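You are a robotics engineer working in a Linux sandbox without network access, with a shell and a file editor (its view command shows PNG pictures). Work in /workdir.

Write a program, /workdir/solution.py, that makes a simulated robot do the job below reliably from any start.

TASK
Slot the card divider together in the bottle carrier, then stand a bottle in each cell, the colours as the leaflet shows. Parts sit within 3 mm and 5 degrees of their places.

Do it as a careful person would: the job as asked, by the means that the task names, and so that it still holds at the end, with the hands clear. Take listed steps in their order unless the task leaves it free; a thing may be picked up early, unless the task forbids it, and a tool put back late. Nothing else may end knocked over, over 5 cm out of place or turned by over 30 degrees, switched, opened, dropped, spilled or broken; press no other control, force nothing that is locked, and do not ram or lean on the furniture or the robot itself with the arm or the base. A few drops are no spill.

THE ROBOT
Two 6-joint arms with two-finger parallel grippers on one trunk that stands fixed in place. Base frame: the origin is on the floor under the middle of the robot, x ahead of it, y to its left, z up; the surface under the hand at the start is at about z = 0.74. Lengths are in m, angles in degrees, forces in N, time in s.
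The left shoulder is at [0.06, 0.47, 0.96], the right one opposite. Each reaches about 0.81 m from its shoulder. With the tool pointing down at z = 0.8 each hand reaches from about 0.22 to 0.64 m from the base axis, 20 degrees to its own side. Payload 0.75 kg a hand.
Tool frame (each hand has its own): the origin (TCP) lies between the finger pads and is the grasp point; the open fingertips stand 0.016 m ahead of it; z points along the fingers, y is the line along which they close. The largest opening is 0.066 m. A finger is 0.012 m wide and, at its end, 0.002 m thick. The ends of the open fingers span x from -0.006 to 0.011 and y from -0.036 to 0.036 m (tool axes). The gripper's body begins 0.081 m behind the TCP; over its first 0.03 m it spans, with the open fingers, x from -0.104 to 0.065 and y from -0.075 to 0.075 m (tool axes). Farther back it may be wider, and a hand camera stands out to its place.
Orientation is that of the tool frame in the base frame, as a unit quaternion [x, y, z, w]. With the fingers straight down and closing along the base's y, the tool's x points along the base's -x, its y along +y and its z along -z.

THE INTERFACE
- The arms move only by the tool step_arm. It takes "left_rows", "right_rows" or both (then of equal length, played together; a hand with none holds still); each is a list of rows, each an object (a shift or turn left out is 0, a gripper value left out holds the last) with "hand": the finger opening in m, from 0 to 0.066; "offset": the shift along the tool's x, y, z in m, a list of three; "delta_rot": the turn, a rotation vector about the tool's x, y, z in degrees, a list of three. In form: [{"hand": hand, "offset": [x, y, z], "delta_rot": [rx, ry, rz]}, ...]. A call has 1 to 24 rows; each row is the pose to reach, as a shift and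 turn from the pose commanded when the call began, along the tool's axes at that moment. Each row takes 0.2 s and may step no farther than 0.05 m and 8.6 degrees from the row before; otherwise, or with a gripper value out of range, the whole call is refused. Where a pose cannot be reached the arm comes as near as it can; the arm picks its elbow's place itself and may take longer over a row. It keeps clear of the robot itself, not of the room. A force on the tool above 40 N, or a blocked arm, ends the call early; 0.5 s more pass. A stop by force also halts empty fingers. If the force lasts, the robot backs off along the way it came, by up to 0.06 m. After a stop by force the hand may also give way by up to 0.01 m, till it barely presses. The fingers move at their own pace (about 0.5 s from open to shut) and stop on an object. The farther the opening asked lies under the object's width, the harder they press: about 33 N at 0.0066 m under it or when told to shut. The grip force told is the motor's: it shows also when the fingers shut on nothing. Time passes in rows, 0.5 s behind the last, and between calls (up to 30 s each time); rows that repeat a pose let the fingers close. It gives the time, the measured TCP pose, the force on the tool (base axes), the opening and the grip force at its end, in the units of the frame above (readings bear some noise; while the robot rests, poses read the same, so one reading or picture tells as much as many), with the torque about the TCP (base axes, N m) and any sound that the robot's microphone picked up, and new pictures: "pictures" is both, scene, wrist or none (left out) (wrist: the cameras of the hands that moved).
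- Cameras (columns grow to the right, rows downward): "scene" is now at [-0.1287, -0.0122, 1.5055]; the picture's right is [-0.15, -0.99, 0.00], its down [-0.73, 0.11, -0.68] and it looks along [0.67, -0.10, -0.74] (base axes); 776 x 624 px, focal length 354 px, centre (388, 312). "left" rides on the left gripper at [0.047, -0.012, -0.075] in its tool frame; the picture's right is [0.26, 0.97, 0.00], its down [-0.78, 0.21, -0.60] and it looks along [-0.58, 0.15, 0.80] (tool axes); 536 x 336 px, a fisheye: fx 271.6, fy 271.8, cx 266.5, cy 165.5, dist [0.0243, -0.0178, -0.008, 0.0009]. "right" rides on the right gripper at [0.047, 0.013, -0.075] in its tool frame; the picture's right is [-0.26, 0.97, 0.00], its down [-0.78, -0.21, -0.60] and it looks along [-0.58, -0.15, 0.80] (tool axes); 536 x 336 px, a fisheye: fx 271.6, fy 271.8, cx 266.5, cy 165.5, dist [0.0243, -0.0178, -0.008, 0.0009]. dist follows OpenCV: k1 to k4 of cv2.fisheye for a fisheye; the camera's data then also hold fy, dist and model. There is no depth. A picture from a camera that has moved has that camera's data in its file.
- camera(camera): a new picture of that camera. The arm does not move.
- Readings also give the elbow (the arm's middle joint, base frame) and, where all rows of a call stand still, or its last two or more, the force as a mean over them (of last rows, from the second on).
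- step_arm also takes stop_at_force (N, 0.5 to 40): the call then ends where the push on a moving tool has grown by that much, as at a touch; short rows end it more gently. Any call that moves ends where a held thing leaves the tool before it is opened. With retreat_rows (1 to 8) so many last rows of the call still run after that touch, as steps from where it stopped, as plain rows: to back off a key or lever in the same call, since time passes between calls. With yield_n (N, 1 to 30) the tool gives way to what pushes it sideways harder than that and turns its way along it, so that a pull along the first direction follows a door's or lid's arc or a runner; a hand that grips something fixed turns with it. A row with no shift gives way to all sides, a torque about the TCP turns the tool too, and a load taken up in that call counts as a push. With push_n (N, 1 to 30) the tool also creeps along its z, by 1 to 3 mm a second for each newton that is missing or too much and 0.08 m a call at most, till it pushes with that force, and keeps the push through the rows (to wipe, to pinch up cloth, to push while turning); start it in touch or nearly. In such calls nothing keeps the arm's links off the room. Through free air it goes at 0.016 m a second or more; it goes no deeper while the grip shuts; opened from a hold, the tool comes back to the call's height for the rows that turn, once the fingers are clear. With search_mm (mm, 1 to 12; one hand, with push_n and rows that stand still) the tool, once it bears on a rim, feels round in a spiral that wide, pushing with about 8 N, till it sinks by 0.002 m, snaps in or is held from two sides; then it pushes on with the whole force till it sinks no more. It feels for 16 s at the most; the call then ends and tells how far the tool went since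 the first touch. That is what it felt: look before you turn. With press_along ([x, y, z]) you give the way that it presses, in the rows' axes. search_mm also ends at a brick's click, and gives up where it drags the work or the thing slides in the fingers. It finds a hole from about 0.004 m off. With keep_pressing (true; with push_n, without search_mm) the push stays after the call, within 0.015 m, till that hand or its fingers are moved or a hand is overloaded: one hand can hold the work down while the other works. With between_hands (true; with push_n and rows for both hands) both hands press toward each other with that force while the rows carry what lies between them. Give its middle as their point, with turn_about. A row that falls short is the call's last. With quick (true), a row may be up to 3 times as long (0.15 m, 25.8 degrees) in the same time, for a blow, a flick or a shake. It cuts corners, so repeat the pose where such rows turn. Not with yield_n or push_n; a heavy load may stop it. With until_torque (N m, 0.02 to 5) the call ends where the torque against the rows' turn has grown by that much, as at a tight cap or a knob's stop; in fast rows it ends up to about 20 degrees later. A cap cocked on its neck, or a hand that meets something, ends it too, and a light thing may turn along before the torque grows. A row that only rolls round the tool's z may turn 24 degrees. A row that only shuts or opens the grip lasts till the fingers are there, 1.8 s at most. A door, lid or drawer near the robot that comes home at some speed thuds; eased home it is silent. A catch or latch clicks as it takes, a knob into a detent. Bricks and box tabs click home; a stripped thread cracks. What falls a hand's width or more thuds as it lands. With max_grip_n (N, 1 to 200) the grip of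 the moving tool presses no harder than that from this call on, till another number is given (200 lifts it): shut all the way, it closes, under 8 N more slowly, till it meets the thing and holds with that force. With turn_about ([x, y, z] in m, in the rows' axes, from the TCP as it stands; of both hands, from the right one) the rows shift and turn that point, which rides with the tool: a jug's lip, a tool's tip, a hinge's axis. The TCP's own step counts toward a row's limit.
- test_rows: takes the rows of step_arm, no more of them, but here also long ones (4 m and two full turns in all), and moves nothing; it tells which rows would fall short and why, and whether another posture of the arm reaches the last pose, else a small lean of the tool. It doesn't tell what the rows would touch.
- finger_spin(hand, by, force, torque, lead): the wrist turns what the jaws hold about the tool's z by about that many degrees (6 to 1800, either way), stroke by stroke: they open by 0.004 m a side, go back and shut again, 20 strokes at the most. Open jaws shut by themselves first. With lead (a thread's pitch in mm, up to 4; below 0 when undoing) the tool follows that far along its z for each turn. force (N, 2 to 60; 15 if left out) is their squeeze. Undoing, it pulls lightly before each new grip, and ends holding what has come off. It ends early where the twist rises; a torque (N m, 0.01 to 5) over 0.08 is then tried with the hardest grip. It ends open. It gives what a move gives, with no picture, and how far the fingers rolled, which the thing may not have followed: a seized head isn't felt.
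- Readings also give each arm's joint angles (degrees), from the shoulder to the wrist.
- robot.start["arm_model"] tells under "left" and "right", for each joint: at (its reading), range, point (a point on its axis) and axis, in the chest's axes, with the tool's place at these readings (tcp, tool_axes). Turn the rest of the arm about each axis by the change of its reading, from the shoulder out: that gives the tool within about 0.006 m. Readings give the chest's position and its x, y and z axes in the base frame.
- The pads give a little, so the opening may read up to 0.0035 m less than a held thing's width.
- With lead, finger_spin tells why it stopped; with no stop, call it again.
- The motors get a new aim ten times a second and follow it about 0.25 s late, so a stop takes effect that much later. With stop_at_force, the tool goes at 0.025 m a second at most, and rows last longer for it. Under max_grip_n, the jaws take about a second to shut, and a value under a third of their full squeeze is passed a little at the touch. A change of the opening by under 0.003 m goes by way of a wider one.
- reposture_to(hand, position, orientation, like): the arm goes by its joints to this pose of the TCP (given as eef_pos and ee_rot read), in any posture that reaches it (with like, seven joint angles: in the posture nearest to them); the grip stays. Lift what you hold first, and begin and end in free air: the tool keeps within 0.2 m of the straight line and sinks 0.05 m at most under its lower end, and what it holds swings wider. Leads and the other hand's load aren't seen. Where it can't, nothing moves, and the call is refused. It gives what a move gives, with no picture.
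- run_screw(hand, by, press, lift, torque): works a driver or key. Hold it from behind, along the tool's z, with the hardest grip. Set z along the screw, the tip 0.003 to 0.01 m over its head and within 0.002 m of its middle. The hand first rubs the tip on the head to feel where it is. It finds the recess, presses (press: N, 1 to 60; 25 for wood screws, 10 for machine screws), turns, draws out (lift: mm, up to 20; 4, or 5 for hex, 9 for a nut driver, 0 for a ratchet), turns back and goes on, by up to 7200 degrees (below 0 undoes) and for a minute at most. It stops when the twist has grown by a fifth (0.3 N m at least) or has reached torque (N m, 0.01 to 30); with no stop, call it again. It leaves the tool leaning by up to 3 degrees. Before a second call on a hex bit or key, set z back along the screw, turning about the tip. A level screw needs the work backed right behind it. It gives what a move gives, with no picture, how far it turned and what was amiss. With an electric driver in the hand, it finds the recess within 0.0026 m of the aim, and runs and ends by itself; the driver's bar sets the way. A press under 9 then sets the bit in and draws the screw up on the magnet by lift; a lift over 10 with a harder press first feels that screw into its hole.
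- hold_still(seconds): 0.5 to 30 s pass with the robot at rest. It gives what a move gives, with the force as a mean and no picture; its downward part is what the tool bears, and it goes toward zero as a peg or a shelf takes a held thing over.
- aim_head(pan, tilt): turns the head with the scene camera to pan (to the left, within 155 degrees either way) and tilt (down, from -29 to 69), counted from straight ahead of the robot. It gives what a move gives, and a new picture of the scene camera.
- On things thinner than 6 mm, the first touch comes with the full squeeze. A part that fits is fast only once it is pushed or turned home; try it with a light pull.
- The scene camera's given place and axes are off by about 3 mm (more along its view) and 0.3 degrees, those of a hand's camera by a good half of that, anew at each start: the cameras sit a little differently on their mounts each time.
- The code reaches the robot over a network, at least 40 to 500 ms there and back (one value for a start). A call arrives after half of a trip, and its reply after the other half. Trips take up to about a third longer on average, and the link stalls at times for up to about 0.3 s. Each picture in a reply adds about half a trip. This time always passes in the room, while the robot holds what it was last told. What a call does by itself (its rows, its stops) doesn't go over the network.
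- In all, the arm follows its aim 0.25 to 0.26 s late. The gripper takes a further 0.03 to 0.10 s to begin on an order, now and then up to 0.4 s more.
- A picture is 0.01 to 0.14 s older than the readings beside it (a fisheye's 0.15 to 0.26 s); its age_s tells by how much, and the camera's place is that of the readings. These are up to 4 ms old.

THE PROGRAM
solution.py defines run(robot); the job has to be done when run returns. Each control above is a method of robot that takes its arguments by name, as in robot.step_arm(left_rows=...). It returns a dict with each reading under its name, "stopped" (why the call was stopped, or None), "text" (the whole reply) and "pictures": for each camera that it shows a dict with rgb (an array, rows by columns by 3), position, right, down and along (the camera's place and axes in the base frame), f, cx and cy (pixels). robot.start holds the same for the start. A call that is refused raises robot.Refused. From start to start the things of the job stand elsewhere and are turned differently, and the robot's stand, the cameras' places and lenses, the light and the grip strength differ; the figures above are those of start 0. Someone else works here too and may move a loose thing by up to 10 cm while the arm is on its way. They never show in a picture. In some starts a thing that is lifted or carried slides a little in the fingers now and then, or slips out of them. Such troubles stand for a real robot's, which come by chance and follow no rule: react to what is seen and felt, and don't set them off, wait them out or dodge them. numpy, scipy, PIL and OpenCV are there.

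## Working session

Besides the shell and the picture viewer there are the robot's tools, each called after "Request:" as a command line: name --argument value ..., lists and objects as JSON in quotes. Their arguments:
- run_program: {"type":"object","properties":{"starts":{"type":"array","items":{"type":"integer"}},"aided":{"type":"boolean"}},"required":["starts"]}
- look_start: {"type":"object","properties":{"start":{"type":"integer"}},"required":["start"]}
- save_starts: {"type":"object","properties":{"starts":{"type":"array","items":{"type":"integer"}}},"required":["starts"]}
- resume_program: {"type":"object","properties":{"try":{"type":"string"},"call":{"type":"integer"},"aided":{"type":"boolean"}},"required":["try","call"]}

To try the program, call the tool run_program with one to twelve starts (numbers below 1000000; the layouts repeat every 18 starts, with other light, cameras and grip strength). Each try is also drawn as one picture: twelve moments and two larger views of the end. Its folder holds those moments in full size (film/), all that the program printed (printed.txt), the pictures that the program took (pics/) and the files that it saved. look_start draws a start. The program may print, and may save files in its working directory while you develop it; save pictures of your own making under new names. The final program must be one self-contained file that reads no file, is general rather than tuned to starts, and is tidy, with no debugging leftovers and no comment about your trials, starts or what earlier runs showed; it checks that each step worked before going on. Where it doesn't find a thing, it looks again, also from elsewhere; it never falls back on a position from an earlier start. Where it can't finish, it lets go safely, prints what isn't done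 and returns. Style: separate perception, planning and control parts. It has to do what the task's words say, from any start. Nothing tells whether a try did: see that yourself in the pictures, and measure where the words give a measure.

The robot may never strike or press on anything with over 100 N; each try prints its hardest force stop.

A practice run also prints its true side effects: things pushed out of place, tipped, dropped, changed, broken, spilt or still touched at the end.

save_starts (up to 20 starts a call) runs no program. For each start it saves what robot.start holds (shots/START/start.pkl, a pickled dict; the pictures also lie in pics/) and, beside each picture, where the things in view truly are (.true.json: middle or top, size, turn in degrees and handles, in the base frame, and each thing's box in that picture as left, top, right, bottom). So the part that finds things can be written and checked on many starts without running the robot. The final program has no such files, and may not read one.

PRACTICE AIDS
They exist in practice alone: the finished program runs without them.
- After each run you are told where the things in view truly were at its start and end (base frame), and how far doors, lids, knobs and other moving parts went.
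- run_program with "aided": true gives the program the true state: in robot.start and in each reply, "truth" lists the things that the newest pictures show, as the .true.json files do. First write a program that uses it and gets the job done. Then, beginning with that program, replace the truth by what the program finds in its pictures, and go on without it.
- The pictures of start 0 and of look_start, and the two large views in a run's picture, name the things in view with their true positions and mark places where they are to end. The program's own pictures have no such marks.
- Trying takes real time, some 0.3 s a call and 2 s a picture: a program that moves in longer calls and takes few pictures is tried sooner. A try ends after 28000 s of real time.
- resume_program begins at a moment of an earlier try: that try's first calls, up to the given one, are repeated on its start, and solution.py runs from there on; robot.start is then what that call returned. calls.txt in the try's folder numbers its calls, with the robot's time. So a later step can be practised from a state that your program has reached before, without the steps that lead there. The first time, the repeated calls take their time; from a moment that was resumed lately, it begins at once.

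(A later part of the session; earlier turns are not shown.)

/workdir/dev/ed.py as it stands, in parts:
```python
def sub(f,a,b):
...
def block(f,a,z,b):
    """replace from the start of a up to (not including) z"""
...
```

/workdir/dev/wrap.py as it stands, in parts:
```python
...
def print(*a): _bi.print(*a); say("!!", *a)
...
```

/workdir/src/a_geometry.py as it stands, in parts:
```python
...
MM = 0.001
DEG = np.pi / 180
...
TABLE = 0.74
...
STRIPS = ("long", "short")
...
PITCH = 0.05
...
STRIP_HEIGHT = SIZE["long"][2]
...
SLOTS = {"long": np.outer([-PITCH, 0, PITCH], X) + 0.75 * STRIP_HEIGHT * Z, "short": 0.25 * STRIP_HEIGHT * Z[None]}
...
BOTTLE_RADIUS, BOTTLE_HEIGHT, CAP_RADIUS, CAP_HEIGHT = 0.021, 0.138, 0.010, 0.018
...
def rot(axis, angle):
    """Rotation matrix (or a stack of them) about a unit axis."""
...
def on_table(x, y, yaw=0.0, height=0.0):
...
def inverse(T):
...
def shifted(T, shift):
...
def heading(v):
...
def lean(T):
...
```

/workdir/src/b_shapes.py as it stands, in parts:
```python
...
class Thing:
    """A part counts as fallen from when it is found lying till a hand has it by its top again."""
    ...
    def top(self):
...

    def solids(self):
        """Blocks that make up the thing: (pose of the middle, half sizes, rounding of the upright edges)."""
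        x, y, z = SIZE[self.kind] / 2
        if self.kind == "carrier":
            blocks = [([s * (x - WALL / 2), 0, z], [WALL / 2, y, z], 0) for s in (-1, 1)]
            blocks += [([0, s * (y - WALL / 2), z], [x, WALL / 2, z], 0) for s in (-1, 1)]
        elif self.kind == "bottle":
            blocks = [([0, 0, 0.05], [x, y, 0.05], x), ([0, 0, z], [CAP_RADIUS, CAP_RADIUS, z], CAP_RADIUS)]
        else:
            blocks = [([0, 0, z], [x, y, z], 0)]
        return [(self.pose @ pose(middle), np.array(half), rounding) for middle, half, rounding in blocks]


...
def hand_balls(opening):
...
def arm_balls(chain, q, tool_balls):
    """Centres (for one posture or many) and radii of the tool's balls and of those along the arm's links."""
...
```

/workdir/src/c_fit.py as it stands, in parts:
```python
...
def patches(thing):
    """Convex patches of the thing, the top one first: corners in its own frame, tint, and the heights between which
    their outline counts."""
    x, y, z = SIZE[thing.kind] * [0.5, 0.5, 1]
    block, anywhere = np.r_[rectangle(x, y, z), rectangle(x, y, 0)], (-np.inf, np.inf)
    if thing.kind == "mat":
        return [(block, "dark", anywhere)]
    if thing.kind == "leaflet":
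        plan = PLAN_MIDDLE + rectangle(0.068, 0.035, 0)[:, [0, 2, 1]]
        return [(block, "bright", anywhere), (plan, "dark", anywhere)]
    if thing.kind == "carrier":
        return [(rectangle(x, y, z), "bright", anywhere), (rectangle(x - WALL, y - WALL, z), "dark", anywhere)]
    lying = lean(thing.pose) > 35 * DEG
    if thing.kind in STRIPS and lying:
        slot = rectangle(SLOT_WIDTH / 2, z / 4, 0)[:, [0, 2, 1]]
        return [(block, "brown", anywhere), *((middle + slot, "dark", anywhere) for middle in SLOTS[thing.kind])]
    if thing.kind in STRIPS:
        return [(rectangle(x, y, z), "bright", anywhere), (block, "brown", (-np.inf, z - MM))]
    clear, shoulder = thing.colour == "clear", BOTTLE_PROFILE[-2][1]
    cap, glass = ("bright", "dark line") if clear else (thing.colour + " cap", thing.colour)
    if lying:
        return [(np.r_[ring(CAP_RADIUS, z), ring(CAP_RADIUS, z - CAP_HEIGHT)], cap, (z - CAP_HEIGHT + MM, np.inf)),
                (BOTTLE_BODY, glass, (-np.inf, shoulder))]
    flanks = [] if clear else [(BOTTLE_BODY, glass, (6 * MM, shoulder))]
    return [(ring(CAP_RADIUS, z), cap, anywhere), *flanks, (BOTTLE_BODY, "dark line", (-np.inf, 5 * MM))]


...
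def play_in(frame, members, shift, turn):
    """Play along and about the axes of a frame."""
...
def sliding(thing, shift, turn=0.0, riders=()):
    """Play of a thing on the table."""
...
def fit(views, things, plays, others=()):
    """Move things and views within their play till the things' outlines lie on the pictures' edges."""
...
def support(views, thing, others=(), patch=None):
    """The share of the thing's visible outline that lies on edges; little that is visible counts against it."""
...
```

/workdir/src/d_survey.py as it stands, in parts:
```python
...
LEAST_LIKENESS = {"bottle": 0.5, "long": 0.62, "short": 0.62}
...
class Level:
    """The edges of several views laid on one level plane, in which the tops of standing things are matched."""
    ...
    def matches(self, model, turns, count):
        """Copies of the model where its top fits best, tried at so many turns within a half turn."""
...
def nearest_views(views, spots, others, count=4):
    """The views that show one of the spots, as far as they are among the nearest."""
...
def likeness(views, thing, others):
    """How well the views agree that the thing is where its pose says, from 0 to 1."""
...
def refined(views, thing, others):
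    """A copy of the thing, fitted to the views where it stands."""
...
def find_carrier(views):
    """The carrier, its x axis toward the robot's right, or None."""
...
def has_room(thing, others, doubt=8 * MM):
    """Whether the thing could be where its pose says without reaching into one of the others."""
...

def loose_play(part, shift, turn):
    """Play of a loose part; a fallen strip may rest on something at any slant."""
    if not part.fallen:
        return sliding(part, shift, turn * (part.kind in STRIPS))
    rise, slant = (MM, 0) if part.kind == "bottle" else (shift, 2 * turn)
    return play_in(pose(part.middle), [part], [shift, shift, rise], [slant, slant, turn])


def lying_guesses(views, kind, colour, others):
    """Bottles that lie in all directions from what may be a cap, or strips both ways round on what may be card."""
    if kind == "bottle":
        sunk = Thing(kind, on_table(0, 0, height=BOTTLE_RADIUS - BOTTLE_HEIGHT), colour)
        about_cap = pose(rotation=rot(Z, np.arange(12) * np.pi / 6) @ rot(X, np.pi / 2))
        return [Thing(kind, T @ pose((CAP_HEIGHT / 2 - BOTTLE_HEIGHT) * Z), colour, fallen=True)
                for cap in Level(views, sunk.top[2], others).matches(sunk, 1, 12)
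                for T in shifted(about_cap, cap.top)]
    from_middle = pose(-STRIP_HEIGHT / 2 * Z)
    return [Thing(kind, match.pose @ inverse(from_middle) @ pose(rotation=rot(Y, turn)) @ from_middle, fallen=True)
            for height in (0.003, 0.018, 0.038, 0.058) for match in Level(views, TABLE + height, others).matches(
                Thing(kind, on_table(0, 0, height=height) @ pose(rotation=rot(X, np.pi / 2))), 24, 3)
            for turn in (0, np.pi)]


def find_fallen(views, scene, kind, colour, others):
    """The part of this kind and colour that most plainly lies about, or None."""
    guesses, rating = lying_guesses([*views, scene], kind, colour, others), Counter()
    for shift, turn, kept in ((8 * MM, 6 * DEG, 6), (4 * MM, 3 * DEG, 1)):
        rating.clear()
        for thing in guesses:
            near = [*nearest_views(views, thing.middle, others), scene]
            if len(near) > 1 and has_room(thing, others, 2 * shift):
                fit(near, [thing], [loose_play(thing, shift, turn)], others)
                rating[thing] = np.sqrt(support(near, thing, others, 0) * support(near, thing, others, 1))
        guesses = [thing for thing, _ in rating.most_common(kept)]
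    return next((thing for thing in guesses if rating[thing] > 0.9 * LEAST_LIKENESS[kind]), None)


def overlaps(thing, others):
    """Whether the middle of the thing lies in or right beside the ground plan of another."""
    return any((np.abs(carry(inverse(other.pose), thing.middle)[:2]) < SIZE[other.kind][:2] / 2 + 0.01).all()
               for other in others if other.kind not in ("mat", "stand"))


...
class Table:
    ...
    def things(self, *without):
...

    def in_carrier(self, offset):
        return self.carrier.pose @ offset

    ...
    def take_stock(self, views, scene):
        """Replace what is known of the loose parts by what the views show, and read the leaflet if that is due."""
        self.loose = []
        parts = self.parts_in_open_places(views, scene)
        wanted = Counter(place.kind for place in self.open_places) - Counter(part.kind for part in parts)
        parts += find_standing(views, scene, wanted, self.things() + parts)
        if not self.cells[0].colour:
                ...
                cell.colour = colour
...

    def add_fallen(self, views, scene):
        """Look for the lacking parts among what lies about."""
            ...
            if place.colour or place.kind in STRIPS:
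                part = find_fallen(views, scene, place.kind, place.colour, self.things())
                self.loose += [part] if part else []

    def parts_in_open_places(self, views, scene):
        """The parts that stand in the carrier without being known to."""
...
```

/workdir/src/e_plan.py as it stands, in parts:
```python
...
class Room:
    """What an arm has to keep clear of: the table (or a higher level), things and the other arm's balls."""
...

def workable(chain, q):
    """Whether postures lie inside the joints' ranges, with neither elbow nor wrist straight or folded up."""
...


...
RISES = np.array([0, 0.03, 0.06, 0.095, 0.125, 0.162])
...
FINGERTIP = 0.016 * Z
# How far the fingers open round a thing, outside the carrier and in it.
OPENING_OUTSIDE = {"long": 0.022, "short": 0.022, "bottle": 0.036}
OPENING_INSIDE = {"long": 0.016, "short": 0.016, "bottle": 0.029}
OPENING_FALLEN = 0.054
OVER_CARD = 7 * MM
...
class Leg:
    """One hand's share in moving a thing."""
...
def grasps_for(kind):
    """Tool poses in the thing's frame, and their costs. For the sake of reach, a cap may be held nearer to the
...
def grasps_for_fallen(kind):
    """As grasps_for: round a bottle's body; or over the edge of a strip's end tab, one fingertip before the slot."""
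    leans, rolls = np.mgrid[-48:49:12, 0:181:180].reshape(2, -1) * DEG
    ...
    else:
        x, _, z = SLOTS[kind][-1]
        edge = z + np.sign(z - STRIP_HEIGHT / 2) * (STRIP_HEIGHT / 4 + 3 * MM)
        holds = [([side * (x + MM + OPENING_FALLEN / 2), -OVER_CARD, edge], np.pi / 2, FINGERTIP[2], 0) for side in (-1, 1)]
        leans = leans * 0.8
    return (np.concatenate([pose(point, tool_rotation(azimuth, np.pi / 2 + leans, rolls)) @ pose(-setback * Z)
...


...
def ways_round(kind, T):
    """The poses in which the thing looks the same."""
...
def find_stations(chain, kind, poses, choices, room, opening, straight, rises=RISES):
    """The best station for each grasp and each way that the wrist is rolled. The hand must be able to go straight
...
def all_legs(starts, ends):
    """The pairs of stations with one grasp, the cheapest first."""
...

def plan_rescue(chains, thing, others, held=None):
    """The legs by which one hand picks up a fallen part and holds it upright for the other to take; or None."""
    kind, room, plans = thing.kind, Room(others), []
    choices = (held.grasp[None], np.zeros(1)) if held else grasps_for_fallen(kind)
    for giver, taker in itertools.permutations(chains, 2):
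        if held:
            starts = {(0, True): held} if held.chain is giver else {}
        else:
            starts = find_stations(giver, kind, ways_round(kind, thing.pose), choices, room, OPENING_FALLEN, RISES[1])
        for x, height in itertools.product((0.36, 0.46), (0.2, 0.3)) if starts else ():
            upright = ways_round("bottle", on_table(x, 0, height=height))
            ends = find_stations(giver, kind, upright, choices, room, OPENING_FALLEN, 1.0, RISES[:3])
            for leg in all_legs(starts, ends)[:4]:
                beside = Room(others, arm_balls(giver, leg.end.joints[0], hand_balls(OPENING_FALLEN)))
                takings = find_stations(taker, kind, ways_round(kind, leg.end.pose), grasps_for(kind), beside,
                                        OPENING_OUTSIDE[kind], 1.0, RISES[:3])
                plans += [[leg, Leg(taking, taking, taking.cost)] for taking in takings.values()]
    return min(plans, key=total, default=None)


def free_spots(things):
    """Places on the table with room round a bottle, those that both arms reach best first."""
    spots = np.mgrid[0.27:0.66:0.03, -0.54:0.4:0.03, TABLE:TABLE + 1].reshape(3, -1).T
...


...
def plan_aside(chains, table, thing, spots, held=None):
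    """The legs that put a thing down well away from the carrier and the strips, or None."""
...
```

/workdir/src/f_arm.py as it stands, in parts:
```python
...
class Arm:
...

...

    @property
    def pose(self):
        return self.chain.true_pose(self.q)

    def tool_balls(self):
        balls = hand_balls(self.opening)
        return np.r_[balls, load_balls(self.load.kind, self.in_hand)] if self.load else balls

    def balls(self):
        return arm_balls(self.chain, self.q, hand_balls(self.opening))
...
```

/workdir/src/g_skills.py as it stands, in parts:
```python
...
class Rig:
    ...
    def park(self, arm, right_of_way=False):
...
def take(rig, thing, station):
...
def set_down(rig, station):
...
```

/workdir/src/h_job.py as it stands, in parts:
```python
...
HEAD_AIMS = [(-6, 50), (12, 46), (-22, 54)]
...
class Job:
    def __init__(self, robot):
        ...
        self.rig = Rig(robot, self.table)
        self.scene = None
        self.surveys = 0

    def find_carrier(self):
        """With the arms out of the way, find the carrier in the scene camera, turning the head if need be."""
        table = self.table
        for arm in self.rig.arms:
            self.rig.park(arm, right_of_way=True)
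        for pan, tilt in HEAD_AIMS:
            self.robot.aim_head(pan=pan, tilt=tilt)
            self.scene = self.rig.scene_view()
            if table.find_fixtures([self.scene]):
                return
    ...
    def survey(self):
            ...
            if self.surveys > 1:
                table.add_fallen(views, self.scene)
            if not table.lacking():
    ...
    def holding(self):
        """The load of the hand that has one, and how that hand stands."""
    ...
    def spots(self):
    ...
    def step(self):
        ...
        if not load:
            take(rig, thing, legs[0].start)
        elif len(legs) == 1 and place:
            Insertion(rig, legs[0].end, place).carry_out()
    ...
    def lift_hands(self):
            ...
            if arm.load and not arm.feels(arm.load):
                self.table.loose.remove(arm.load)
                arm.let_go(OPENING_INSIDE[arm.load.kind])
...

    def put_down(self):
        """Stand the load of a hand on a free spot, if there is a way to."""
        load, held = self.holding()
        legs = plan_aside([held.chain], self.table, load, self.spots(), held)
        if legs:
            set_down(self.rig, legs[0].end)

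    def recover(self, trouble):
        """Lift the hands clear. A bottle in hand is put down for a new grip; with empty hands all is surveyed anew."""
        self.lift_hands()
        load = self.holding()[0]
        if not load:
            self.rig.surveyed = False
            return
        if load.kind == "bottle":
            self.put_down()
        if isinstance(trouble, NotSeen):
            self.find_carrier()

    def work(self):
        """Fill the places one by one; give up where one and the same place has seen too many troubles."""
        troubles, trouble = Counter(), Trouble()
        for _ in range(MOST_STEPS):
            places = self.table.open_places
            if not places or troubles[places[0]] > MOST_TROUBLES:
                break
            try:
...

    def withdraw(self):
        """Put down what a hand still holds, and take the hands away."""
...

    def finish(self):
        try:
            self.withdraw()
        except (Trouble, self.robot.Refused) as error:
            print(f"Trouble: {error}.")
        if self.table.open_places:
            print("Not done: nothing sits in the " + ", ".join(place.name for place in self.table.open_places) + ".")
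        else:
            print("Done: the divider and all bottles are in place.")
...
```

```bash
cd /workdir && cat dev/p8.py; cat dev/lib.py | head -80; ls runs | tail -40; pgrep -af replay; ls runs/015*/looks.pkl; cat dev/x/drop.py dev/x/rescue.py
```

```text
"""p8.py [runs]: whole stock-taking on the last surveys, then plan_rescue for each fallen part"""
from lib import *
from multiprocessing import Pool
cv2.setNumThreads(1)
def one(run):
    f=f'/tmp/p8_{run}.pkl';out=[]
    views,others,scene,truth=last_survey(run)
    if os.path.exists(f) and not os.environ.get('NEW'):t=pickle.load(open(f,'rb'))
    else:
        t=Table();t.carrier,t.mat,t.leaflet=others[:3];t.stands=[o for o in others if o.kind=='stand']
        for c,k in zip(t.cells,COLOURS+COLOURS[::-1]):c.colour=k
        t.take_stock(views,scene);t.add_fallen(views,scene);pickle.dump(t,open(f,'wb'))
    st=pickle.load(open(f'/workdir/runs/{run}/log.pkl','rb'))[0];ch=[Chain(s,st) for s in SIDES]
    for p in t.loose:
        x=min([x for x in truth if KIND[x['name']]==p.kind],key=lambda x:np.linalg.norm(p.middle-x['centre']));e=(p.middle-x['centre'])/MM
        if np.linalg.norm(e)>16 or (x['tilt']>10)!=p.fallen:out.append(f'{run[-2:]} FALSE {p.name} {p.fallen} {p.middle} {e}')
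        elif p.fallen:
            t0=time.process_time();s=f'{run[-2:]} {p.name:13} {p.middle} head {heading(p.pose[:3,2])/DEG:.0f}'
            for wo in ([],[o for o in t.loose if o.kind=='bottle' or o.fallen]):
                L=plan_rescue(ch,p,t.things(p,*wo))
                s+=' | '+(f'{L[0].start.chain.side} lean {np.arccos(-L[0].start.grasp[2,2])/DEG:.0f} {L[0].start.cost:.1f} {L[0].end.cost:.1f} take {np.arccos(-L[1].start.grasp[2,2])/DEG:.0f} {L[1].cost:.1f}' if L else 'NONE')
            out.append(s+' %.1fs'%(time.process_time()-t0))
    return out+[f'{run[-2:]} lacking '+' '.join(p.colour or p.kind for p in t.lacking())]
if __name__=='__main__':
    with Pool(2) as p:
        for o in p.imap(one,sys.argv[1:] or [r.split('/')[-2] for r in sorted(glob.glob('/workdir/runs/014*/looks.pkl'))]):print(*o,sep='\n',flush=True)
import glob,pickle,sys,time,json
for _f in sorted(glob.glob(__import__('os').environ.get('SRC','/workdir/src')+'/*.py')): exec(compile(open(_f).read(),_f,'exec'))
np.set_printoptions(precision=2,suppress=True,linewidth=200)
U=np.r_[[MM]*3,[DEG]*3]
def paint(view,things,others=(),sc=1,mask=True,text=''):
    im=np.clip(view.colours*120,0,255).astype(np.uint8)[...,::-1]
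    im=cv2.resize(im,None,fx=sc,fy=sc,interpolation=cv2.INTER_CUBIC)
    if mask:
        m=cv2.resize(view.lens.mask(view.opening).astype(np.uint8),None,fx=sc,fy=sc)
        cv2.drawContours(im,cv2.findContours(m,cv2.RETR_LIST,cv2.CHAIN_APPROX_SIMPLE)[0],-1,(255,128,0),1)
    for t in things:
        o=Outline(view,t,list({*things,*others}),t.top)
        for (u,v),h in zip(o.pixels,o.hits()):
            cv2.circle(im,(int(((u+.5)*sc-.5)*16),int(((v+.5)*sc-.5)*16)),12,(0,255,255) if h>.5 else (0,0,255),-1,cv2.LINE_AA,4)
    cv2.putText(im,text,(5,15),0,.5,(0,255,255))
    return im
def tile(ims,cols,out='/workdir/dev/a.png'):
    h=max(i.shape[0] for i in ims);w=max(i.shape[1] for i in ims)
    ims=[cv2.copyMakeBorder(i,0,h-i.shape[0],0,w-i.shape[1],0) for i in ims]
    while len(ims)%cols: ims.append(np.zeros_like(ims[0]))
    cv2.imwrite(out,np.vstack([np.hstack(ims[i:i+cols]) for i in range(0,len(ims),cols)]))
KIND={'long divider strip':'long','short divider strip':'short','miniature bottle':'bottle','bottle carrier':'carrier'}
def layout(i):
    seen={}
    for f in glob.glob(f'/workdir/shots/{i%18}/pics/*.true.json'):
        for t in json.load(open(f))['things']:
            if t['name'] in KIND:seen[tuple(t['centre'])]=Thing(KIND[t['name']],on_table(*t['centre'][:2],t['yaw']*DEG,.002*('carr' in t['name'])))
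    return list(seen.values())
import os
GAIN=float(os.environ.get('GAIN',1))
def spoil(im,f):
    if GAIN==1:return im
    g=GAIN**(.5 if 'scene' in f else 1)
    return np.clip(im*g+np.random.default_rng(0).normal(0,2.5*(GAIN<1),im.shape),0,255).astype(np.uint8)
def revive(x,ids=None):
    if ids is None:
        ids={'o':[]}
        if isinstance(x,list):ids['o']=revive(x[3] if len(x)==5 else x[1],ids)
    if isinstance(x,list):return [revive(y,ids) for y in x]
    if x['T']=='play':return Play(revive(x['members'],ids),x['spread'],x['pivot'])
    if id(x) not in ids:
        if x['T']=='thing':ids[id(x)]=Thing(x['kind'],x['pose'],x['colour'])
        else:
            L=Lens.__new__(Lens);L.__dict__.update(x['lens'],masks={});v=ids[id(x)]=View(spoil(cv2.imread(x['file'])[...,::-1],x['file']),L,x['pose'],ids['o'],x['balls'],x['opening']);v.file=x['file']
    return ids[id(x)]
def looks(run): return pickle.load(open(f'/workdir/runs/{run}/looks.pkl','rb'))
def plan_state(run,e):
    st=pickle.load(open(f'/workdir/runs/{run}/log.pkl','rb'))[0];ch=[Chain(s,st) for s in SIDES];t=Table()
    for c,x in zip(ch,e['errors']):c.errors=x.copy()
    (t.carrier,t.mat,t.leaflet),t.stands,t.loose,parts=revive(e['table'],{})
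    for p,a,c in zip(t.places,parts,e['colours']):p.colour=c;p.part=a[0] if a else None
    return ch,t
def last_survey(run):
    run,n=(run+':99999').split(':')[:2];e=[e for e in looks(run) if e['what']=='parts' and e['n']<=int(n)][-1]
    views,others,scene=revive(e['args']);log=pickle.load(open(f'/workdir/runs/{run}/log.pkl','rb'))[1][:e['n']];truth={}
    k=max(i for i,c in enumerate(log) if c[0]=='aim_head')
    for t in [t for c in log[k:] if isinstance(c[2],dict) for t in c[2].get('truth') or []]:
        if t['name'] in KIND and 'carr' not in t['name']:
            truth={k:v for k,v in truth.items() if v['name']!=t['name'] or np.linalg.norm(np.subtract(k,t['centre']))>.015};truth[tuple(t['centre'])]=t
    return views,others,scene,list(truth.values())
011_start19
011_start21
011_start22
011_start23
011_start24
012_start23
012_start33
012_start41
012_start5
012_start6
013_start14
013_start19
013_start25
013_start26
013_start27
013_start28
013_start29
013_start30
013_start31
013_start32
014_start34
014_start35
014_start36
014_start37
014_start38
014_start39
014_start40
014_start42
014_start43
014_start44
015_start45
015_start46
015_start47
015_start48
015_start49
015_start50
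015_start52
015_start54
015_start55
015_start57
runs/015_start45/looks.pkl
runs/015_start46/looks.pkl
runs/015_start47/looks.pkl
runs/015_start48/looks.pkl
runs/015_start49/looks.pkl
runs/015_start50/looks.pkl
runs/015_start52/looks.pkl
runs/015_start54/looks.pkl
runs/015_start55/looks.pkl
runs/015_start57/looks.pkl
# dev only: lets go of chosen loads on their way, to practise the recovery
class _Drop: rng = None; takes = 0; doomed = lambda thing: False; left = None
def _took(r, b, arm, thing, *a, **k):
    _Drop.left = None
    if not overlaps(thing, [_D.job.table.carrier]) and _Drop.doomed(thing): _Drop.left = int(_Drop.rng.integers(7, 26)) + 7 * (thing.kind in STRIPS)
_wrap(globals(), "close_on", _took)
class _Dropper:
    def __init__(s, r): s.r, s.start, s.Refused = r, r.start, r.Refused
    def __getattr__(s, name): return getattr(s.r, name)
    def step_arm(s, **k):
        key = next(a for a in k if a.endswith("_rows")); rows = k[key]; arm = _D.job.rig.arms[key[0] == "r"]
        if not arm.load or _Drop.left is None: return s.r.step_arm(**k)
        if _Drop.left >= len(rows): _Drop.left -= len(rows); return s.r.step_arm(**k)
        rows = rows[:min(_Drop.left, 19) + 1]; _Drop.left = None
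        rows = rows[:-1] + [dict(rows[-1], hand=min(arm.opening + 0.008, .066))] * 3 + [dict(rows[-1], hand=0.0)]
        return dict(s.r.step_arm(**{key: rows}), stopped="dev drop")
_run3 = run
def run(robot, *a):
    _Drop.rng = np.random.default_rng(int(abs(sum(robot.start["left_eef_pos"]) + 7 * sum(robot.start["pictures"]["scene"]["position"])) * 1e5))
    _run3(_Dropper(robot) if not a else robot, *a)
MOST_TROUBLES = 4
_work0 = Job.work
def _work(job):
    table = job.table; places = table.places; n = Counter(); kind = ("long", "short")[int(_Drop.rng.integers(2))]
    def doomed(t):
        n[t.kind] += not t.fallen and t.pose[2, 3] < TABLE + .01
        return not t.fallen and t.pose[2, 3] < TABLE + .01 and (n[t.kind] == 1 and t.kind == kind or t.kind == "bottle" and n[t.kind] <= 2)
    _Drop.doomed = doomed
    class _Next(BaseException): pass
    def nxt(r, b, ins):
        if ins.part.kind == kind or ins.place is places[5]: raise _Next
    _wrap(Insertion, "carry_out", nxt)
    for table.places in (places, [p for p in places if p.kind == "bottle"]):
        if table.places is not places:
            print("PHASE 2")
            job.lift_hands()
            for a in job.rig.arms:
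                if a.load: job.rig.park(a, True); a.let_go(.06)
            table.places = [p for p in places if p.part or p.kind == "bottle"]; table.stands += [t for t in table.loose if t.kind in STRIPS]
        try: _work0(job)
        except _Next: print("PHASE OK")
Job.work = _work
Job.finish = lambda job: None
```

```bash
cd /workdir && sed -n 1,125p src/a_geometry.py; cat dev/ed.py; cat dev/s8.py; cat dev/s7.py
```

```text
"""Slot the card divider into the bottle carrier and fill its cells as the leaflet shows.

Parts: geometry (frames, sizes, the arms' kinematics), perception (contour fits, the survey of the table, the leaflet),
planning (clearance, grasps, paths) and control (arm motion, skills, the job).
Lengths are in metres, angles in radians; a pose is a 4 x 4 matrix, a twist is [shift, rotation vector].
"""
import itertools
from collections import Counter
from dataclasses import dataclass, replace

import cv2
import numpy as np
from scipy.ndimage import map_coordinates, maximum_filter
from scipy.spatial import KDTree
from scipy.spatial.transform import Rotation, Slerp

# ======================================================================================================================
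# Geometry
# ======================================================================================================================

MM = 0.001
DEG = np.pi / 180
X, Y, Z = np.eye(3)
SIDES = ("left", "right")

TABLE = 0.74
# A thing's frame is at the middle of its foot, x along its length, z up.
SIZE = {
    "carrier": np.array([0.205, 0.105, 0.055]),
    "mat": np.array([0.2596, 0.1596, 0.002]),
    "long": np.array([0.196, 0.003, 0.082]),
    "short": np.array([0.096, 0.003, 0.082]),
    "stand": np.array([0.040, 0.028, 0.018]),
    "bottle": np.array([0.042, 0.042, 0.138]),
    "leaflet": np.array([0.420, 0.002, 0.297]),
}
STRIPS = ("long", "short")
WALL = 0.004
FLOOR = 0.004
PITCH = 0.05
PLACE_TOLERANCE, LEAN_TOLERANCE = 3 * MM, 4 * DEG
STRIP_HEIGHT = SIZE["long"][2]
# The middles of a strip's slots, which reach from its top or its foot to half its height.
SLOTS = {"long": np.outer([-PITCH, 0, PITCH], X) + 0.75 * STRIP_HEIGHT * Z, "short": 0.25 * STRIP_HEIGHT * Z[None]}
SLOT_WIDTH = 0.004
BOTTLE_RADIUS, BOTTLE_HEIGHT, CAP_RADIUS, CAP_HEIGHT = 0.021, 0.138, 0.010, 0.018
BOTTLE_WEIGHT = 1.1
BOTTLE_PROFILE = [(0.019, 0.0), (0.021, 0.002), (0.021, 0.088), (0.0165, 0.099), (0.008, 0.107)]


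def unit(v):
    return v / (np.linalg.norm(v, axis=-1, keepdims=True) + 1e-12)


def rot(axis, angle):
    """Rotation matrix (or a stack of them) about a unit axis."""
    k = np.cross(np.eye(3), axis)
    angle = np.asarray(angle, float)[..., None, None]
    return np.eye(3) + np.sin(angle) * k + (1 - np.cos(angle)) * (k @ k)


def pose(position=(0, 0, 0), rotation=np.eye(3)):
    position = np.asarray(position, float)
    T = np.zeros(np.broadcast_shapes(position.shape[:-1], rotation.shape[:-2]) + (4, 4))
    T[..., :3, :3], T[..., :3, 3], T[..., 3, 3] = rotation, position, 1
    return T


def on_table(x, y, yaw=0.0, height=0.0):
    return pose([x, y, TABLE + height], rot(Z, yaw))


def inverse(T):
    return np.linalg.inv(T)


def carry(T, points):
    """Points given in the frame T, in the frame that T is given in."""
    return np.asarray(points, float) @ T[:3, :3].T + T[:3, 3]


def shifted(T, shift):
    return pose(shift) @ T


def twisted(T, twist, pivot):
    """The pose turned about the pivot and shifted."""
    R = Rotation.from_rotvec(twist[3:]).as_matrix()
    return pose(pivot - R @ pivot + twist[:3], R) @ T


def twist_between(A, B, pivot):
    """The twist about the pivot that takes pose A to pose B."""
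    D = B @ inverse(A)
    return np.r_[carry(D, pivot) - pivot, Rotation.from_matrix(D[:3, :3]).as_rotvec()]


def repivot(old, new):
    """Matrix that turns a twist about one pivot into the same motion about another."""
    M = np.eye(6)
    M[:3, 3:] = np.cross(np.asarray(new) - old, np.eye(3))
    return M


def line(A, B, steps):
    """Poses from A (left out) straight to B."""
    twist = twist_between(A, B, A[:3, 3])
    return np.array([twisted(A, twist * (k + 1) / steps, A[:3, 3]) for k in range(steps)])


def heading(v):
    return np.arctan2(v[..., 1], v[..., 0])


def lean(T):
    return np.arccos(np.clip(T[2, 2], -1, 1))


def flat_distance(A, B):
    return np.linalg.norm(A[:2, 3] - B[:2, 3])


def tool_rotation(azimuth, tilt, roll=np.pi):
    """Fingers tilted from straight down toward the azimuth; at a roll of pi the hand's camera is on top."""
    return rot(Z, azimuth) @ rot(Y, np.pi - np.asarray(tilt)) @ rot(Z, roll)
def sub(f,a,b):
    import glob;f=glob.glob('/workdir/src/'+f+'*.py')[0] if len(f)==1 else f
    s=open(f).read();assert s.count(a)==1,(f,s.count(a),a);open(f,'w').write(s.replace(a,b))
def block(f,a,z,b):
    """replace from the start of a up to (not including) z"""
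    import glob;f=glob.glob('/workdir/src/'+f+'*.py')[0] if len(f)==1 else f
    s=open(f).read();assert s.count(a)==1,(f,s.count(a),a);i=s.index(a);j=s.index(z,i+1) if z else len(s);open(f,'w').write(s[:i]+b+s[j:])
"""s8.py kinds [runs]: find_fallen on the last surveys"""
from lib import *
from multiprocessing import Pool
cv2.setNumThreads(1)
def one(run):
    views,others,scene,truth=last_survey(run);out=[];ims=[]
    others=others+[Thing(KIND[t['name']],on_table(*t['centre'][:2],t['yaw']*DEG)) for t in truth if t['tilt']<10 and t['foot_top_z'][0]<.742]
    for kind,colour in [('bottle',c) for c in COLOURS]*('b' in sys.argv[1])+[(k,'') for k in STRIPS]*('s' in sys.argv[1]):
        t0=time.process_time();p=find_fallen(views,scene,kind,colour,others)
        if not p:out.append(f'{run[-2:]} {kind} {colour} none');continue
        t=min([t for t in truth if KIND[t['name']]==kind],key=lambda t:np.linalg.norm(p.middle-t['centre']));e=(p.middle-t['centre'])/MM
        near=nearest_views(views,p.middle,others)+[scene];r=np.sqrt(support(near,p,others,0)*support(near,p,others,1))
        out.append(f"{run[-2:]} {p.name:13} {r:.2f} ({support(near,p,others,0):.2f} {support(near,p,others,1):.2f}) v{len(near)} "+(f"err {e.round(1)} lean {lean(p.pose)/DEG:.0f}/{t['tilt']} z {t['centre'][2]}" if np.linalg.norm(e)<30 else 'false')+' %.0fs'%(time.process_time()-t0))
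        if r>.35:
          for v in (near[0],):
            im=cv2.getRectSubPix(paint(v,[p],others,1.3,False),(260,220),tuple(map(float,1.3*v.project(p.middle))));cv2.putText(im,out[-1][:21],(5,15),0,.5,(0,255,255));ims.append(im)
    return out+[f"{run[-2:]} fallen: "+' '.join(f"{t['name'][:4]}{t['centre']}" for t in truth if t['tilt']>10 and (t['name'][0]=='m')==('b' in sys.argv[1]))],ims
if __name__=='__main__':
    ims=[]
    with Pool(2) as p:
        for o,i in p.imap(one,sys.argv[2:] or [r.split('/')[-2] for r in sorted(glob.glob('/workdir/runs/014*/looks.pkl'))]):print(*o,sep='\n',flush=True);ims+=i
    tile(ims,5)
"""s7.py: all first surveys, in parallel; misses, false finds, colour counts, least rating"""
from lib import *
from multiprocessing import Pool
cv2.setNumThreads(1)
def one(run):
    e=[e for e in looks(run) if e['what']=='parts'][0]
    views,others,scene=revive(e['args']);truth={}
    for t in e['truth']:
        if t['name'] in KIND and 'carr' not in t['name'] and t['foot_top_z'][0]<.742:truth[tuple(np.round(t['centre'],2))]=t
    found=find_standing(views,scene,Counter(long=1,short=3),others);out=[];left=dict(truth);good=[]
    for p in found:
        k=[k for k,t in truth.items() if KIND[t['name']]==p.kind and np.linalg.norm(p.pose[:2,3]-t['centre'][:2])<.018]
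        for x in k:left.pop(x,0)
        if not k:out.append('FALSE %s %s'%(p.name,p.pose[:2,3]))
        else:good.append(p)
    c=Counter(p.colour for p in good if p.colour)
    if set(c.values())!={2}:out.append(dict(c))
    lf=[t for t in others if t.kind=='leaflet'][0];L=read_leaflet(views,lf,[o for o in others if o is not lf]+found)
    if L!=list(COLOURS+COLOURS[::-1]):out.append(f'LEAFLET {L}')
    sc=[support([v],others[0],others) for v in views[:5]]
    return run[:3]+run[9:],'cal %.2f'%min(sc),*out,*['MISSED %s %s'%(t['name'][:5],t['centre'][:2]) for t in left.values()]
if __name__=='__main__':
    with Pool(2) as p:
        R=[r.split('/')[-2] for r in sorted(glob.glob('/workdir/runs/%s/looks.pkl'%os.environ.get('R','01*')))]
        for r in p.imap(one,R):print(*r,end=' | ' if len(r)==2 else '\n',flush=True)
```

```bash
cd /workdir && cp -r src /tmp/src_015 && cd dev && python - <<'EOF'
from ed import *
# A
sub('d','''        """Replace what is known of the loose parts by what the views show, and read the leaflet if that is due."""
        self.loose = []
        parts = self.parts_in_open_places(views, scene)
''','''        """Keep the loose parts that the scene view still shows on the table, seek the others in the views, and read
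        the leaflet if that is due."""
        parts = [part for part in self.loose if part.stands_on_table]
        self.loose = []
        others = self.things()
        parts = [part for part in parts
                 if likeness([scene], refined([scene], part, others), others) > LEAST_LIKENESS[part.kind] + 0.1]
        parts += self.parts_in_open_places(views, scene)
''')
sub('b','''    def solids(self):''','''    @property
    def lies(self):
        return lean(self.pose) > 35 * DEG

    @property
    def stands_on_table(self):
        return not self.lies and abs(self.pose[2, 3] - TABLE) < MM

    def solids(self):''')
sub('c','''    lying = lean(thing.pose) > 35 * DEG
    if thing.kind in STRIPS and lying:''','''    if thing.kind in STRIPS and thing.lies:''')
sub('c','''    if lying:
''','''    if thing.lies:
''')
block('d','def loose_play','def overlaps','''def loose_play(part, shift, turn):
    """Play of a loose part; a strip that has dropped may rest on something at any slant."""
    if part.kind == "bottle":
        return play_in(pose(part.middle), [part], [shift, shift, MM * part.lies], [0, 0, turn * part.lies])
    if part.stands_on_table:
        return sliding(part, shift, turn)
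    return play_in(pose(part.middle), [part], [shift] * 3, [2 * turn, 2 * turn, turn])


def lying_bottles(views, colour, others):
    """Bottles that lie in all directions from what may be a cap."""
    sunk = Thing("bottle", on_table(0, 0, height=BOTTLE_RADIUS - BOTTLE_HEIGHT), colour)
    about_cap = pose(rotation=rot(Z, np.arange(12) * np.pi / 6) @ rot(X, np.pi / 2))
    return [Thing("bottle", T @ pose((CAP_HEIGHT / 2 - BOTTLE_HEIGHT) * Z), colour)
            for cap in Level(views, sunk.top[2], others).matches(sunk, 1, 12) for T in shifted(about_cap, cap.top)]


def dropped_strips(views, kind, others):
    """Strips that lie both ways round on what may be card, or are perched on edge, at several heights."""
    strips, from_middle = [], pose(-STRIP_HEIGHT / 2 * Z)
    for height in (0.003, 0.018, 0.038, 0.058):
        perched = Thing(kind, on_table(0, 0, height=height))
        strips += Level(views, perched.top[2], others).matches(perched, 36, 3)
        flat = Thing(kind, perched.pose @ pose(rotation=rot(X, np.pi / 2)))
        strips += [Thing(kind, match.pose @ inverse(from_middle) @ pose(rotation=rot(Y, turn)) @ from_middle)
                   for match in Level(views, TABLE + height, others).matches(flat, 24, 3) for turn in (0, np.pi)]
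    return strips


def find_dropped(views, scene, kind, colour, others):
    """The part of this kind and colour that most plainly lies about, or None."""
    guesses = (lying_bottles([*views, scene], colour, others) if kind == "bottle"
               else dropped_strips([*views, scene], kind, others))
    rating = Counter()
    for shift, turn, kept in ((8 * MM, 6 * DEG, 6), (4 * MM, 3 * DEG, 1)):
        rating.clear()
        for thing in guesses:
            near = nearest_views(views, thing.middle, others)
            if near and has_room(thing, others, 2 * shift):
                fit([*near, scene], [thing], [loose_play(thing, shift, turn)], others)
                by_all = np.sqrt(support([*near, scene], thing, others, 0) * support([*near, scene], thing, others, 1))
                rating[thing] = min(by_all, 1.5 * support(near, thing, others))
        guesses = [thing for thing, _ in rating.most_common(kept)]
    return next((replace(thing, fallen=thing.lies) for thing in guesses if rating[thing] > 0.9 * LEAST_LIKENESS[kind]),
                None)


''')
sub('d','''    def add_fallen(self''','''    def add_dropped(self''')
sub('d','find_fallen(views, scene, place.kind','find_dropped(views, scene, place.kind')
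sub('h','table.add_fallen','table.add_dropped')
# C, D
sub('e','OPENING_FALLEN = 0.054','OPENING_FALLEN = {"long": 0.048, "short": 0.054, "bottle": 0.054}')
sub('e','''# How far the fingers open round a thing, outside the carrier and in it.''','''# How far the fingers open round a thing: outside the carrier, in it, and where it lies.''')
sub('e','''or over the edge of a strip's end tab, one fingertip before the slot."""''','''or over the edge of a strip's tab, a fingertip before the slot."""''')
sub('e','''        x, _, z = SLOTS[kind][-1]
        edge = z + np.sign(z - STRIP_HEIGHT / 2) * (STRIP_HEIGHT / 4 + 3 * MM)
        holds = [([side * (x + MM + OPENING_FALLEN / 2), -OVER_CARD, edge], np.pi / 2, FINGERTIP[2], 0) for side in (-1, 1)]
''','''        edge = STRIP_HEIGHT / 2 + np.sign(SLOTS[kind][0, 2] - STRIP_HEIGHT / 2) * (STRIP_HEIGHT / 2 + 3 * MM)
        holds = [([side * (x + MM + OPENING_FALLEN[kind] / 2), -OVER_CARD, edge], np.pi / 2, FINGERTIP[2], 1 - x / PITCH)
                 for x in SLOTS[kind][:, 0] if x >= 0 for side in (-1, 1)]
''')
block('e','def plan_rescue','def free_spots','''def plan_rescue(chains, thing, others, held=None):
    """The legs by which one hand picks up a fallen part and holds it upright for the other to take; or None."""
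    kind, room, opening, plans = thing.kind, Room(others), OPENING_FALLEN[thing.kind], []
    choices = (held.grasp[None], np.zeros(1)) if held else grasps_for_fallen(kind)
    for giver, taker in itertools.permutations(chains, 2):
        if held:
            starts = {(0, True): held} if held.chain is giver else {}
        else:
            starts = find_stations(giver, kind, ways_round(kind, thing.pose), choices, room, opening, RISES[1])
        # The giving hand points toward the other arm's side, so that the arms do not cross.
        yaws = -np.sign(giver.shoulder[1]) * np.arange(30, 91, 15) * DEG - heading(choices[0][0, :3, 2])
        for x, height in itertools.product((0.36, 0.46), (0.2, 0.3)) if starts else ():
            ends = find_stations(giver, kind, on_table(x, 0, yaws, height), choices, room, opening, 1.0, RISES[:3])
            for leg in all_legs(starts, ends)[:4]:
                beside = Room(others, arm_balls(giver, leg.end.joints[0], hand_balls(opening)))
                takings = find_stations(taker, kind, ways_round(kind, leg.end.pose), grasps_for(kind), beside,
                                        OPENING_OUTSIDE[kind], 1.0, RISES[:3])
                plans += [[leg, Leg(taking, taking, taking.cost)] for taking in takings.values()]
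    return min(plans, key=total, default=None)


''')
EOF
grep -n "add_fallen\|find_fallen\|lying_guesses\|OPENING_FALLEN" *.py x/*.py ../src/*.py; cat wrap.py
```

```text
p8.py:12:        t.take_stock(views,scene);t.add_fallen(views,scene);pickle.dump(t,open(f,'wb'))
s8.py:1:"""s8.py kinds [runs]: find_fallen on the last surveys"""
s8.py:9:        t0=time.process_time();p=find_fallen(views,scene,kind,colour,others)
../src/e_plan.py:180:OPENING_FALLEN = {"long": 0.048, "short": 0.054, "bottle": 0.054}
../src/e_plan.py:239:        holds = [([side * (x + MM + OPENING_FALLEN[kind] / 2), -OVER_CARD, edge], np.pi / 2, FINGERTIP[2], 1 - x / PITCH)
../src/e_plan.py:357:    kind, room, opening, plans = thing.kind, Room(others), OPENING_FALLEN[thing.kind], []


# ---------------------------------------------------------------- development tracing (never in the final file)
import pickle as _pk, time as _tm, traceback as _tb, builtins as _bi
np.set_printoptions(precision=1, suppress=True, linewidth=220)
_U = np.r_[[MM] * 3, [DEG] * 3]
class _D: f = None; n = 0; t = 0; log = []; truth = []; last = {}; job = None; fresh = []
def say(*a): _bi.print(f"[{_D.n} {_D.t:.0f}s]", *a, file=_D.f, flush=True)
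def print(*a): _bi.print(*a); say("!!", *a)
class _Rec:
    def __init__(s, r): s.r, s.start, s.Refused = r, r.start, r.Refused
    def __getattr__(s, name):
        def call(**k):
            try: o = getattr(s.r, name)(**k)
            except s.Refused as e: _D.log.append((name, k, str(e))); raise
            _D.n += 1; _D.t = o.get("t") or _D.t
            if name == "hold_still": _D.fresh = []
            if o.get("truth") and o.get("pictures"): _D.truth = o["truth"]; _D.fresh += [t for t in o["truth"] if t not in _D.fresh]
            if "left_eef_pos" in o: _D.last = o
            _D.log.append((name, k, dict(o, pictures={c: {a: b for a, b in p.items() if a != "rgb"} for c, p in (o.get("pictures") or {}).items()})))
            if o.get("stopped") or "sound" in o["text"]: say("STOP/SOUND", o.get("stopped"), [l for l in o["text"].split("\n") if "sound" in l])
            return {a: b for a, b in o.items() if a != "truth"}
        return call
_KIND = {"long divider strip": "long", "short divider strip": "short", "miniature bottle": "bottle", "bottle carrier": "carrier"}
def _true(t, pool=None):
    m = carry(t.pose, Z * SIZE[t.kind][2] / 2); c = [x for x in (pool or _D.fresh) if _KIND.get(x["name"]) == t.kind]
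    if not c: return None, None
    x = min(c, key=lambda x: np.linalg.norm(m - x["centre"])); return x, m - x["centre"]
def _err(t, pool=None):
    car = _D.job.table.carrier; x, e = _true(t, pool); cx, ce = _true(car, pool)
    if ce is not None: _D.off = ce
    if x is None: return ""
    if t is car: return f"true{x['centre'][:2]}{x['yaw']:.0f} off{e / MM}"
    return f"err{(e - getattr(_D, 'off', 0)) / MM} lean {lean(t.pose) / DEG:.1f}/{x['tilt']}"
def _wrap(owner, name, after=None, before=None):
    f = owner[name] if isinstance(owner, dict) else getattr(owner, name)
    def g(*a, **k):
        b = before(*a, **k) if before else None
        r = f(*a, **k)
        if after: after(r, b, *a, **k)
        return r
    owner.__setitem__(name, g) if isinstance(owner, dict) else setattr(owner, name, g)
def _loc(r, b, views, things, plays, others, sought):
    say("  look", r, " | ".join(f"{t.name} {[round(float(support([v], t, others)), 2) for v in views]} {_err(t)}" for t in things),
        "moved", *[twist_between(T, p.members[0].pose, p.pivot) / _U for T, p in zip(b, plays)])
_wrap(globals(), "locate", _loc, lambda v, t, plays, o, s: [p.members[0].pose for p in plays])
def _fol(r, b, arm, path, opening=None):
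    T = arm.chain.true_pose(path[-1])
    say("    mv", arm.side[0], len(path), T[:3, 3] / MM, "e", twist_between(T, arm.pose, T[:3, 3]) / _U, "F", _D.last[arm.side + "_wrist_force"], "q", (arm.q / DEG).round())
_wrap(Arm, "follow", _fol)
_wrap(Arm, "grip", lambda r, b, arm, o: say("    grip", arm.side[0], o, arm.opening, "e", twist_between(b, arm.pose, b[:3, 3]) / _U, "F", _D.last[arm.side + "_wrist_force"]), lambda arm, o: arm.pose)
def _ps(r, b, *a):
    say("PLAN %.1fs" % (_tm.process_time() - b), r and (r[0].name, r[0].pose[:3, 3] / MM, r[1] and r[1].name, [(l.start.chain.side, round(np.arccos(-l.start.grasp[2, 2]) / DEG), round(float(l.cost), 1)) for l in r[2]]))
_wrap(globals(), "plan_step", _ps, lambda *a: _tm.process_time())
def _fp(r, b, table, views, scene):
    pool = [t for e in _D.log[-90:] if isinstance(e[2], dict) for t in e[2].get("truth") or []]
    say("PARTS %.1fs" % (_tm.process_time() - b), len(views))
    for t in table.loose: say("   ", t.name, t.pose[:2, 3] / MM, round(float(likeness(nearest_views(views, t.top, table.things(t)), t, table.things())), 2), _err(t, pool))
_wrap(Table, "take_stock", _fp, lambda *a: _tm.process_time())
_wrap(globals(), "read_leaflet", lambda r, b, *a: say("LEAFLET", r))
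_wrap(Insertion, "release", lambda r, b, ins: say("SEAT", ins.part.name, ins.place.name, "%.1f" % (ins.table.misfit(ins.part, ins.place) / MM), (ins.part.pose[:3, 3] - ins.table.in_carrier(ins.place.offset)[:3, 3]) / MM, _err(ins.part)))
_wrap(globals(), "find_swing", lambda r, b, v, t, *a: b is not t.pose and say("  SWIVEL", twist_between(b, t.pose, t.top) / _U, _err(t)), lambda v, t, *a: t.pose)
_wrap(Insertion, "miss", lambda r, b, *a: say("      miss", *(r / MM)))
_wrap(Insertion, "lower", lambda r, b, ins, *a: _D.n - b > 1 and say("RETRIES", ins.part.kind, _D.n - b - 1, round(a[-1][2, 3] / MM)), lambda *a: _D.n)
_wrap(Job, "__init__", lambda r, b, job, robot: setattr(_D, "job", job))
_run = run
def run(robot, out="trace.txt", log="log.pkl"):
    _D.f = open(out, "w"); _D.log = []; _D.n = 0; _D.fresh = robot.start.get("truth") or []
    try: _run(_Rec(robot))
    except Exception: print("CRASH", _tb.format_exc()[-900:])
    finally:
        say("END cpu", _tm.process_time())
        if log: _pk.dump((robot.start, _D.log), open(log, "wb"))
```

```bash
cd /workdir/dev && python - <<'EOF'
from ed import *
sub('h','''        self.scene = None
        self.surveys = 0
''','''        self.scene = None
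        self.surveys = 0
        # The part that a hand last went for, and the station at which it did.
        self.part = self.source = None

    def park_arms(self):
        for arm in self.rig.arms:
            self.rig.park(arm, right_of_way=True)
''')
sub('h','''        table = self.table
        for arm in self.rig.arms:
            self.rig.park(arm, right_of_way=True)
        for pan, tilt in HEAD_AIMS:''','''        self.park_arms()
        for pan, tilt in HEAD_AIMS:''')
sub('h','if table.find_fixtures','if self.table.find_fixtures')
sub('h','''            take(rig, thing, legs[0].start)
''','''            self.part, self.source = thing, legs[0].start
            take(rig, thing, self.source)
''')
block('h','    def put_down','    def work','''    def put_down(self):
        """Put a strip or a fallen part back where the hand took it; stand any other load on a free spot."""
        load, held = self.holding()
        if not load:
            return
        if held.chain is self.source.chain and (load.fallen or load.kind in STRIPS):
            set_down(self.rig, self.source)
            return
        legs = plan_aside([held.chain], self.table, load, self.spots(), held)
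        if legs:
            set_down(self.rig, legs[0].end)

    def recover(self, trouble):
        """Lift the hands clear. A bottle in hand is put down for a new grip; with empty hands all is surveyed anew."""
        self.lift_hands()
        load = self.holding()[0]
        if not load:
            self.table.forget(self.part)
            self.rig.surveyed = False
            return
        if load.kind == "bottle" and not load.fallen:
            self.put_down()
        if isinstance(trouble, NotSeen):
            self.find_carrier()

''')
sub('h','self.table.loose.remove(arm.load)','self.table.forget(arm.load)')
block('h','    def withdraw','        if self.table.open_places:','''    def finish(self):
        """Put down what a hand still holds, take the hands away, and tell how far the job is done."""
        for action in (self.lift_hands, self.put_down, self.park_arms):
            try:
                action()
            except (Trouble, self.robot.Refused) as error:
                print(f"Trouble: {error}.")
''')
sub('d','''    def in_carrier(self''','''    def forget(self, part):
        self.loose = [other for other in self.loose if other is not part]

    def in_carrier(self''')
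sub('p8.py','add_fallen','add_dropped')
sub('s8.py','p=find_fallen','p=find_dropped')
EOF
export OMP_NUM_THREADS=1; NEW=1 timeout 570 python p8.py $(cd ../runs; ls -d 015_*)
```

```text
45 lacking 
46 short strip   [0.57 0.1  0.74] head -91 | left lean 109 5.1 2.1 take 35 0.4 | left lean 109 5.1 2.1 take 35 0.4 1.0s
46 lacking short
47 long strip    [0.55 0.13 0.74] head -171 | left lean 90 1.8 1.2 take 35 4.7 | left lean 90 1.8 1.2 take 35 4.7 1.8s
47 lacking green amber
48 amber bottle  [ 0.58 -0.35  0.76] head -19 | right lean 102 1.7 1.4 take 35 0.2 | right lean 90 1.2 1.0 take 35 0.2 4.3s
48 clear bottle  [ 0.6  -0.19  0.76] head 32 | right lean 102 2.2 0.9 take 35 0.2 | right lean 102 2.2 0.9 take 35 0.2 3.6s
48 lacking short
49 long strip    [0.6  0.36 0.75] head 178 | left lean 100 4.1 1.8 take 35 4.9 | left lean 100 4.1 1.8 take 35 4.9 1.6s
49 lacking amber
50 lacking amber
52 long strip    [0.47 0.   0.78] head -172 | right lean 71 2.7 1.2 take 35 0.4 | right lean 71 2.7 1.2 take 35 0.4 4.2s
52 amber bottle  [ 0.28 -0.21  0.76] head -80 | right lean 102 2.1 1.4 take 35 0.2 | right lean 90 1.5 0.6 take 35 0.2 6.5s
52 lacking 
54 green bottle  [ 0.63 -0.15  0.76] head 92 | right lean 90 3.9 1.6 take 35 0.2 | right lean 90 3.9 1.6 take 35 0.2 2.9s
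54 green bottle  [ 0.52 -0.32  0.76] head 58 | right lean 90 2.7 1.6 take 35 0.2 | right lean 90 1.8 0.6 take 35 0.2 3.5s
54 lacking short amber
55 FALSE long strip False [ 0.47 -0.    0.82] [ 5.66 -0.88  1.48]
55 amber bottle  [ 0.57 -0.19  0.76] head -55 | NONE | right lean 90 2.1 0.6 take 35 0.2 2.9s
55 lacking 
57 lacking short
```

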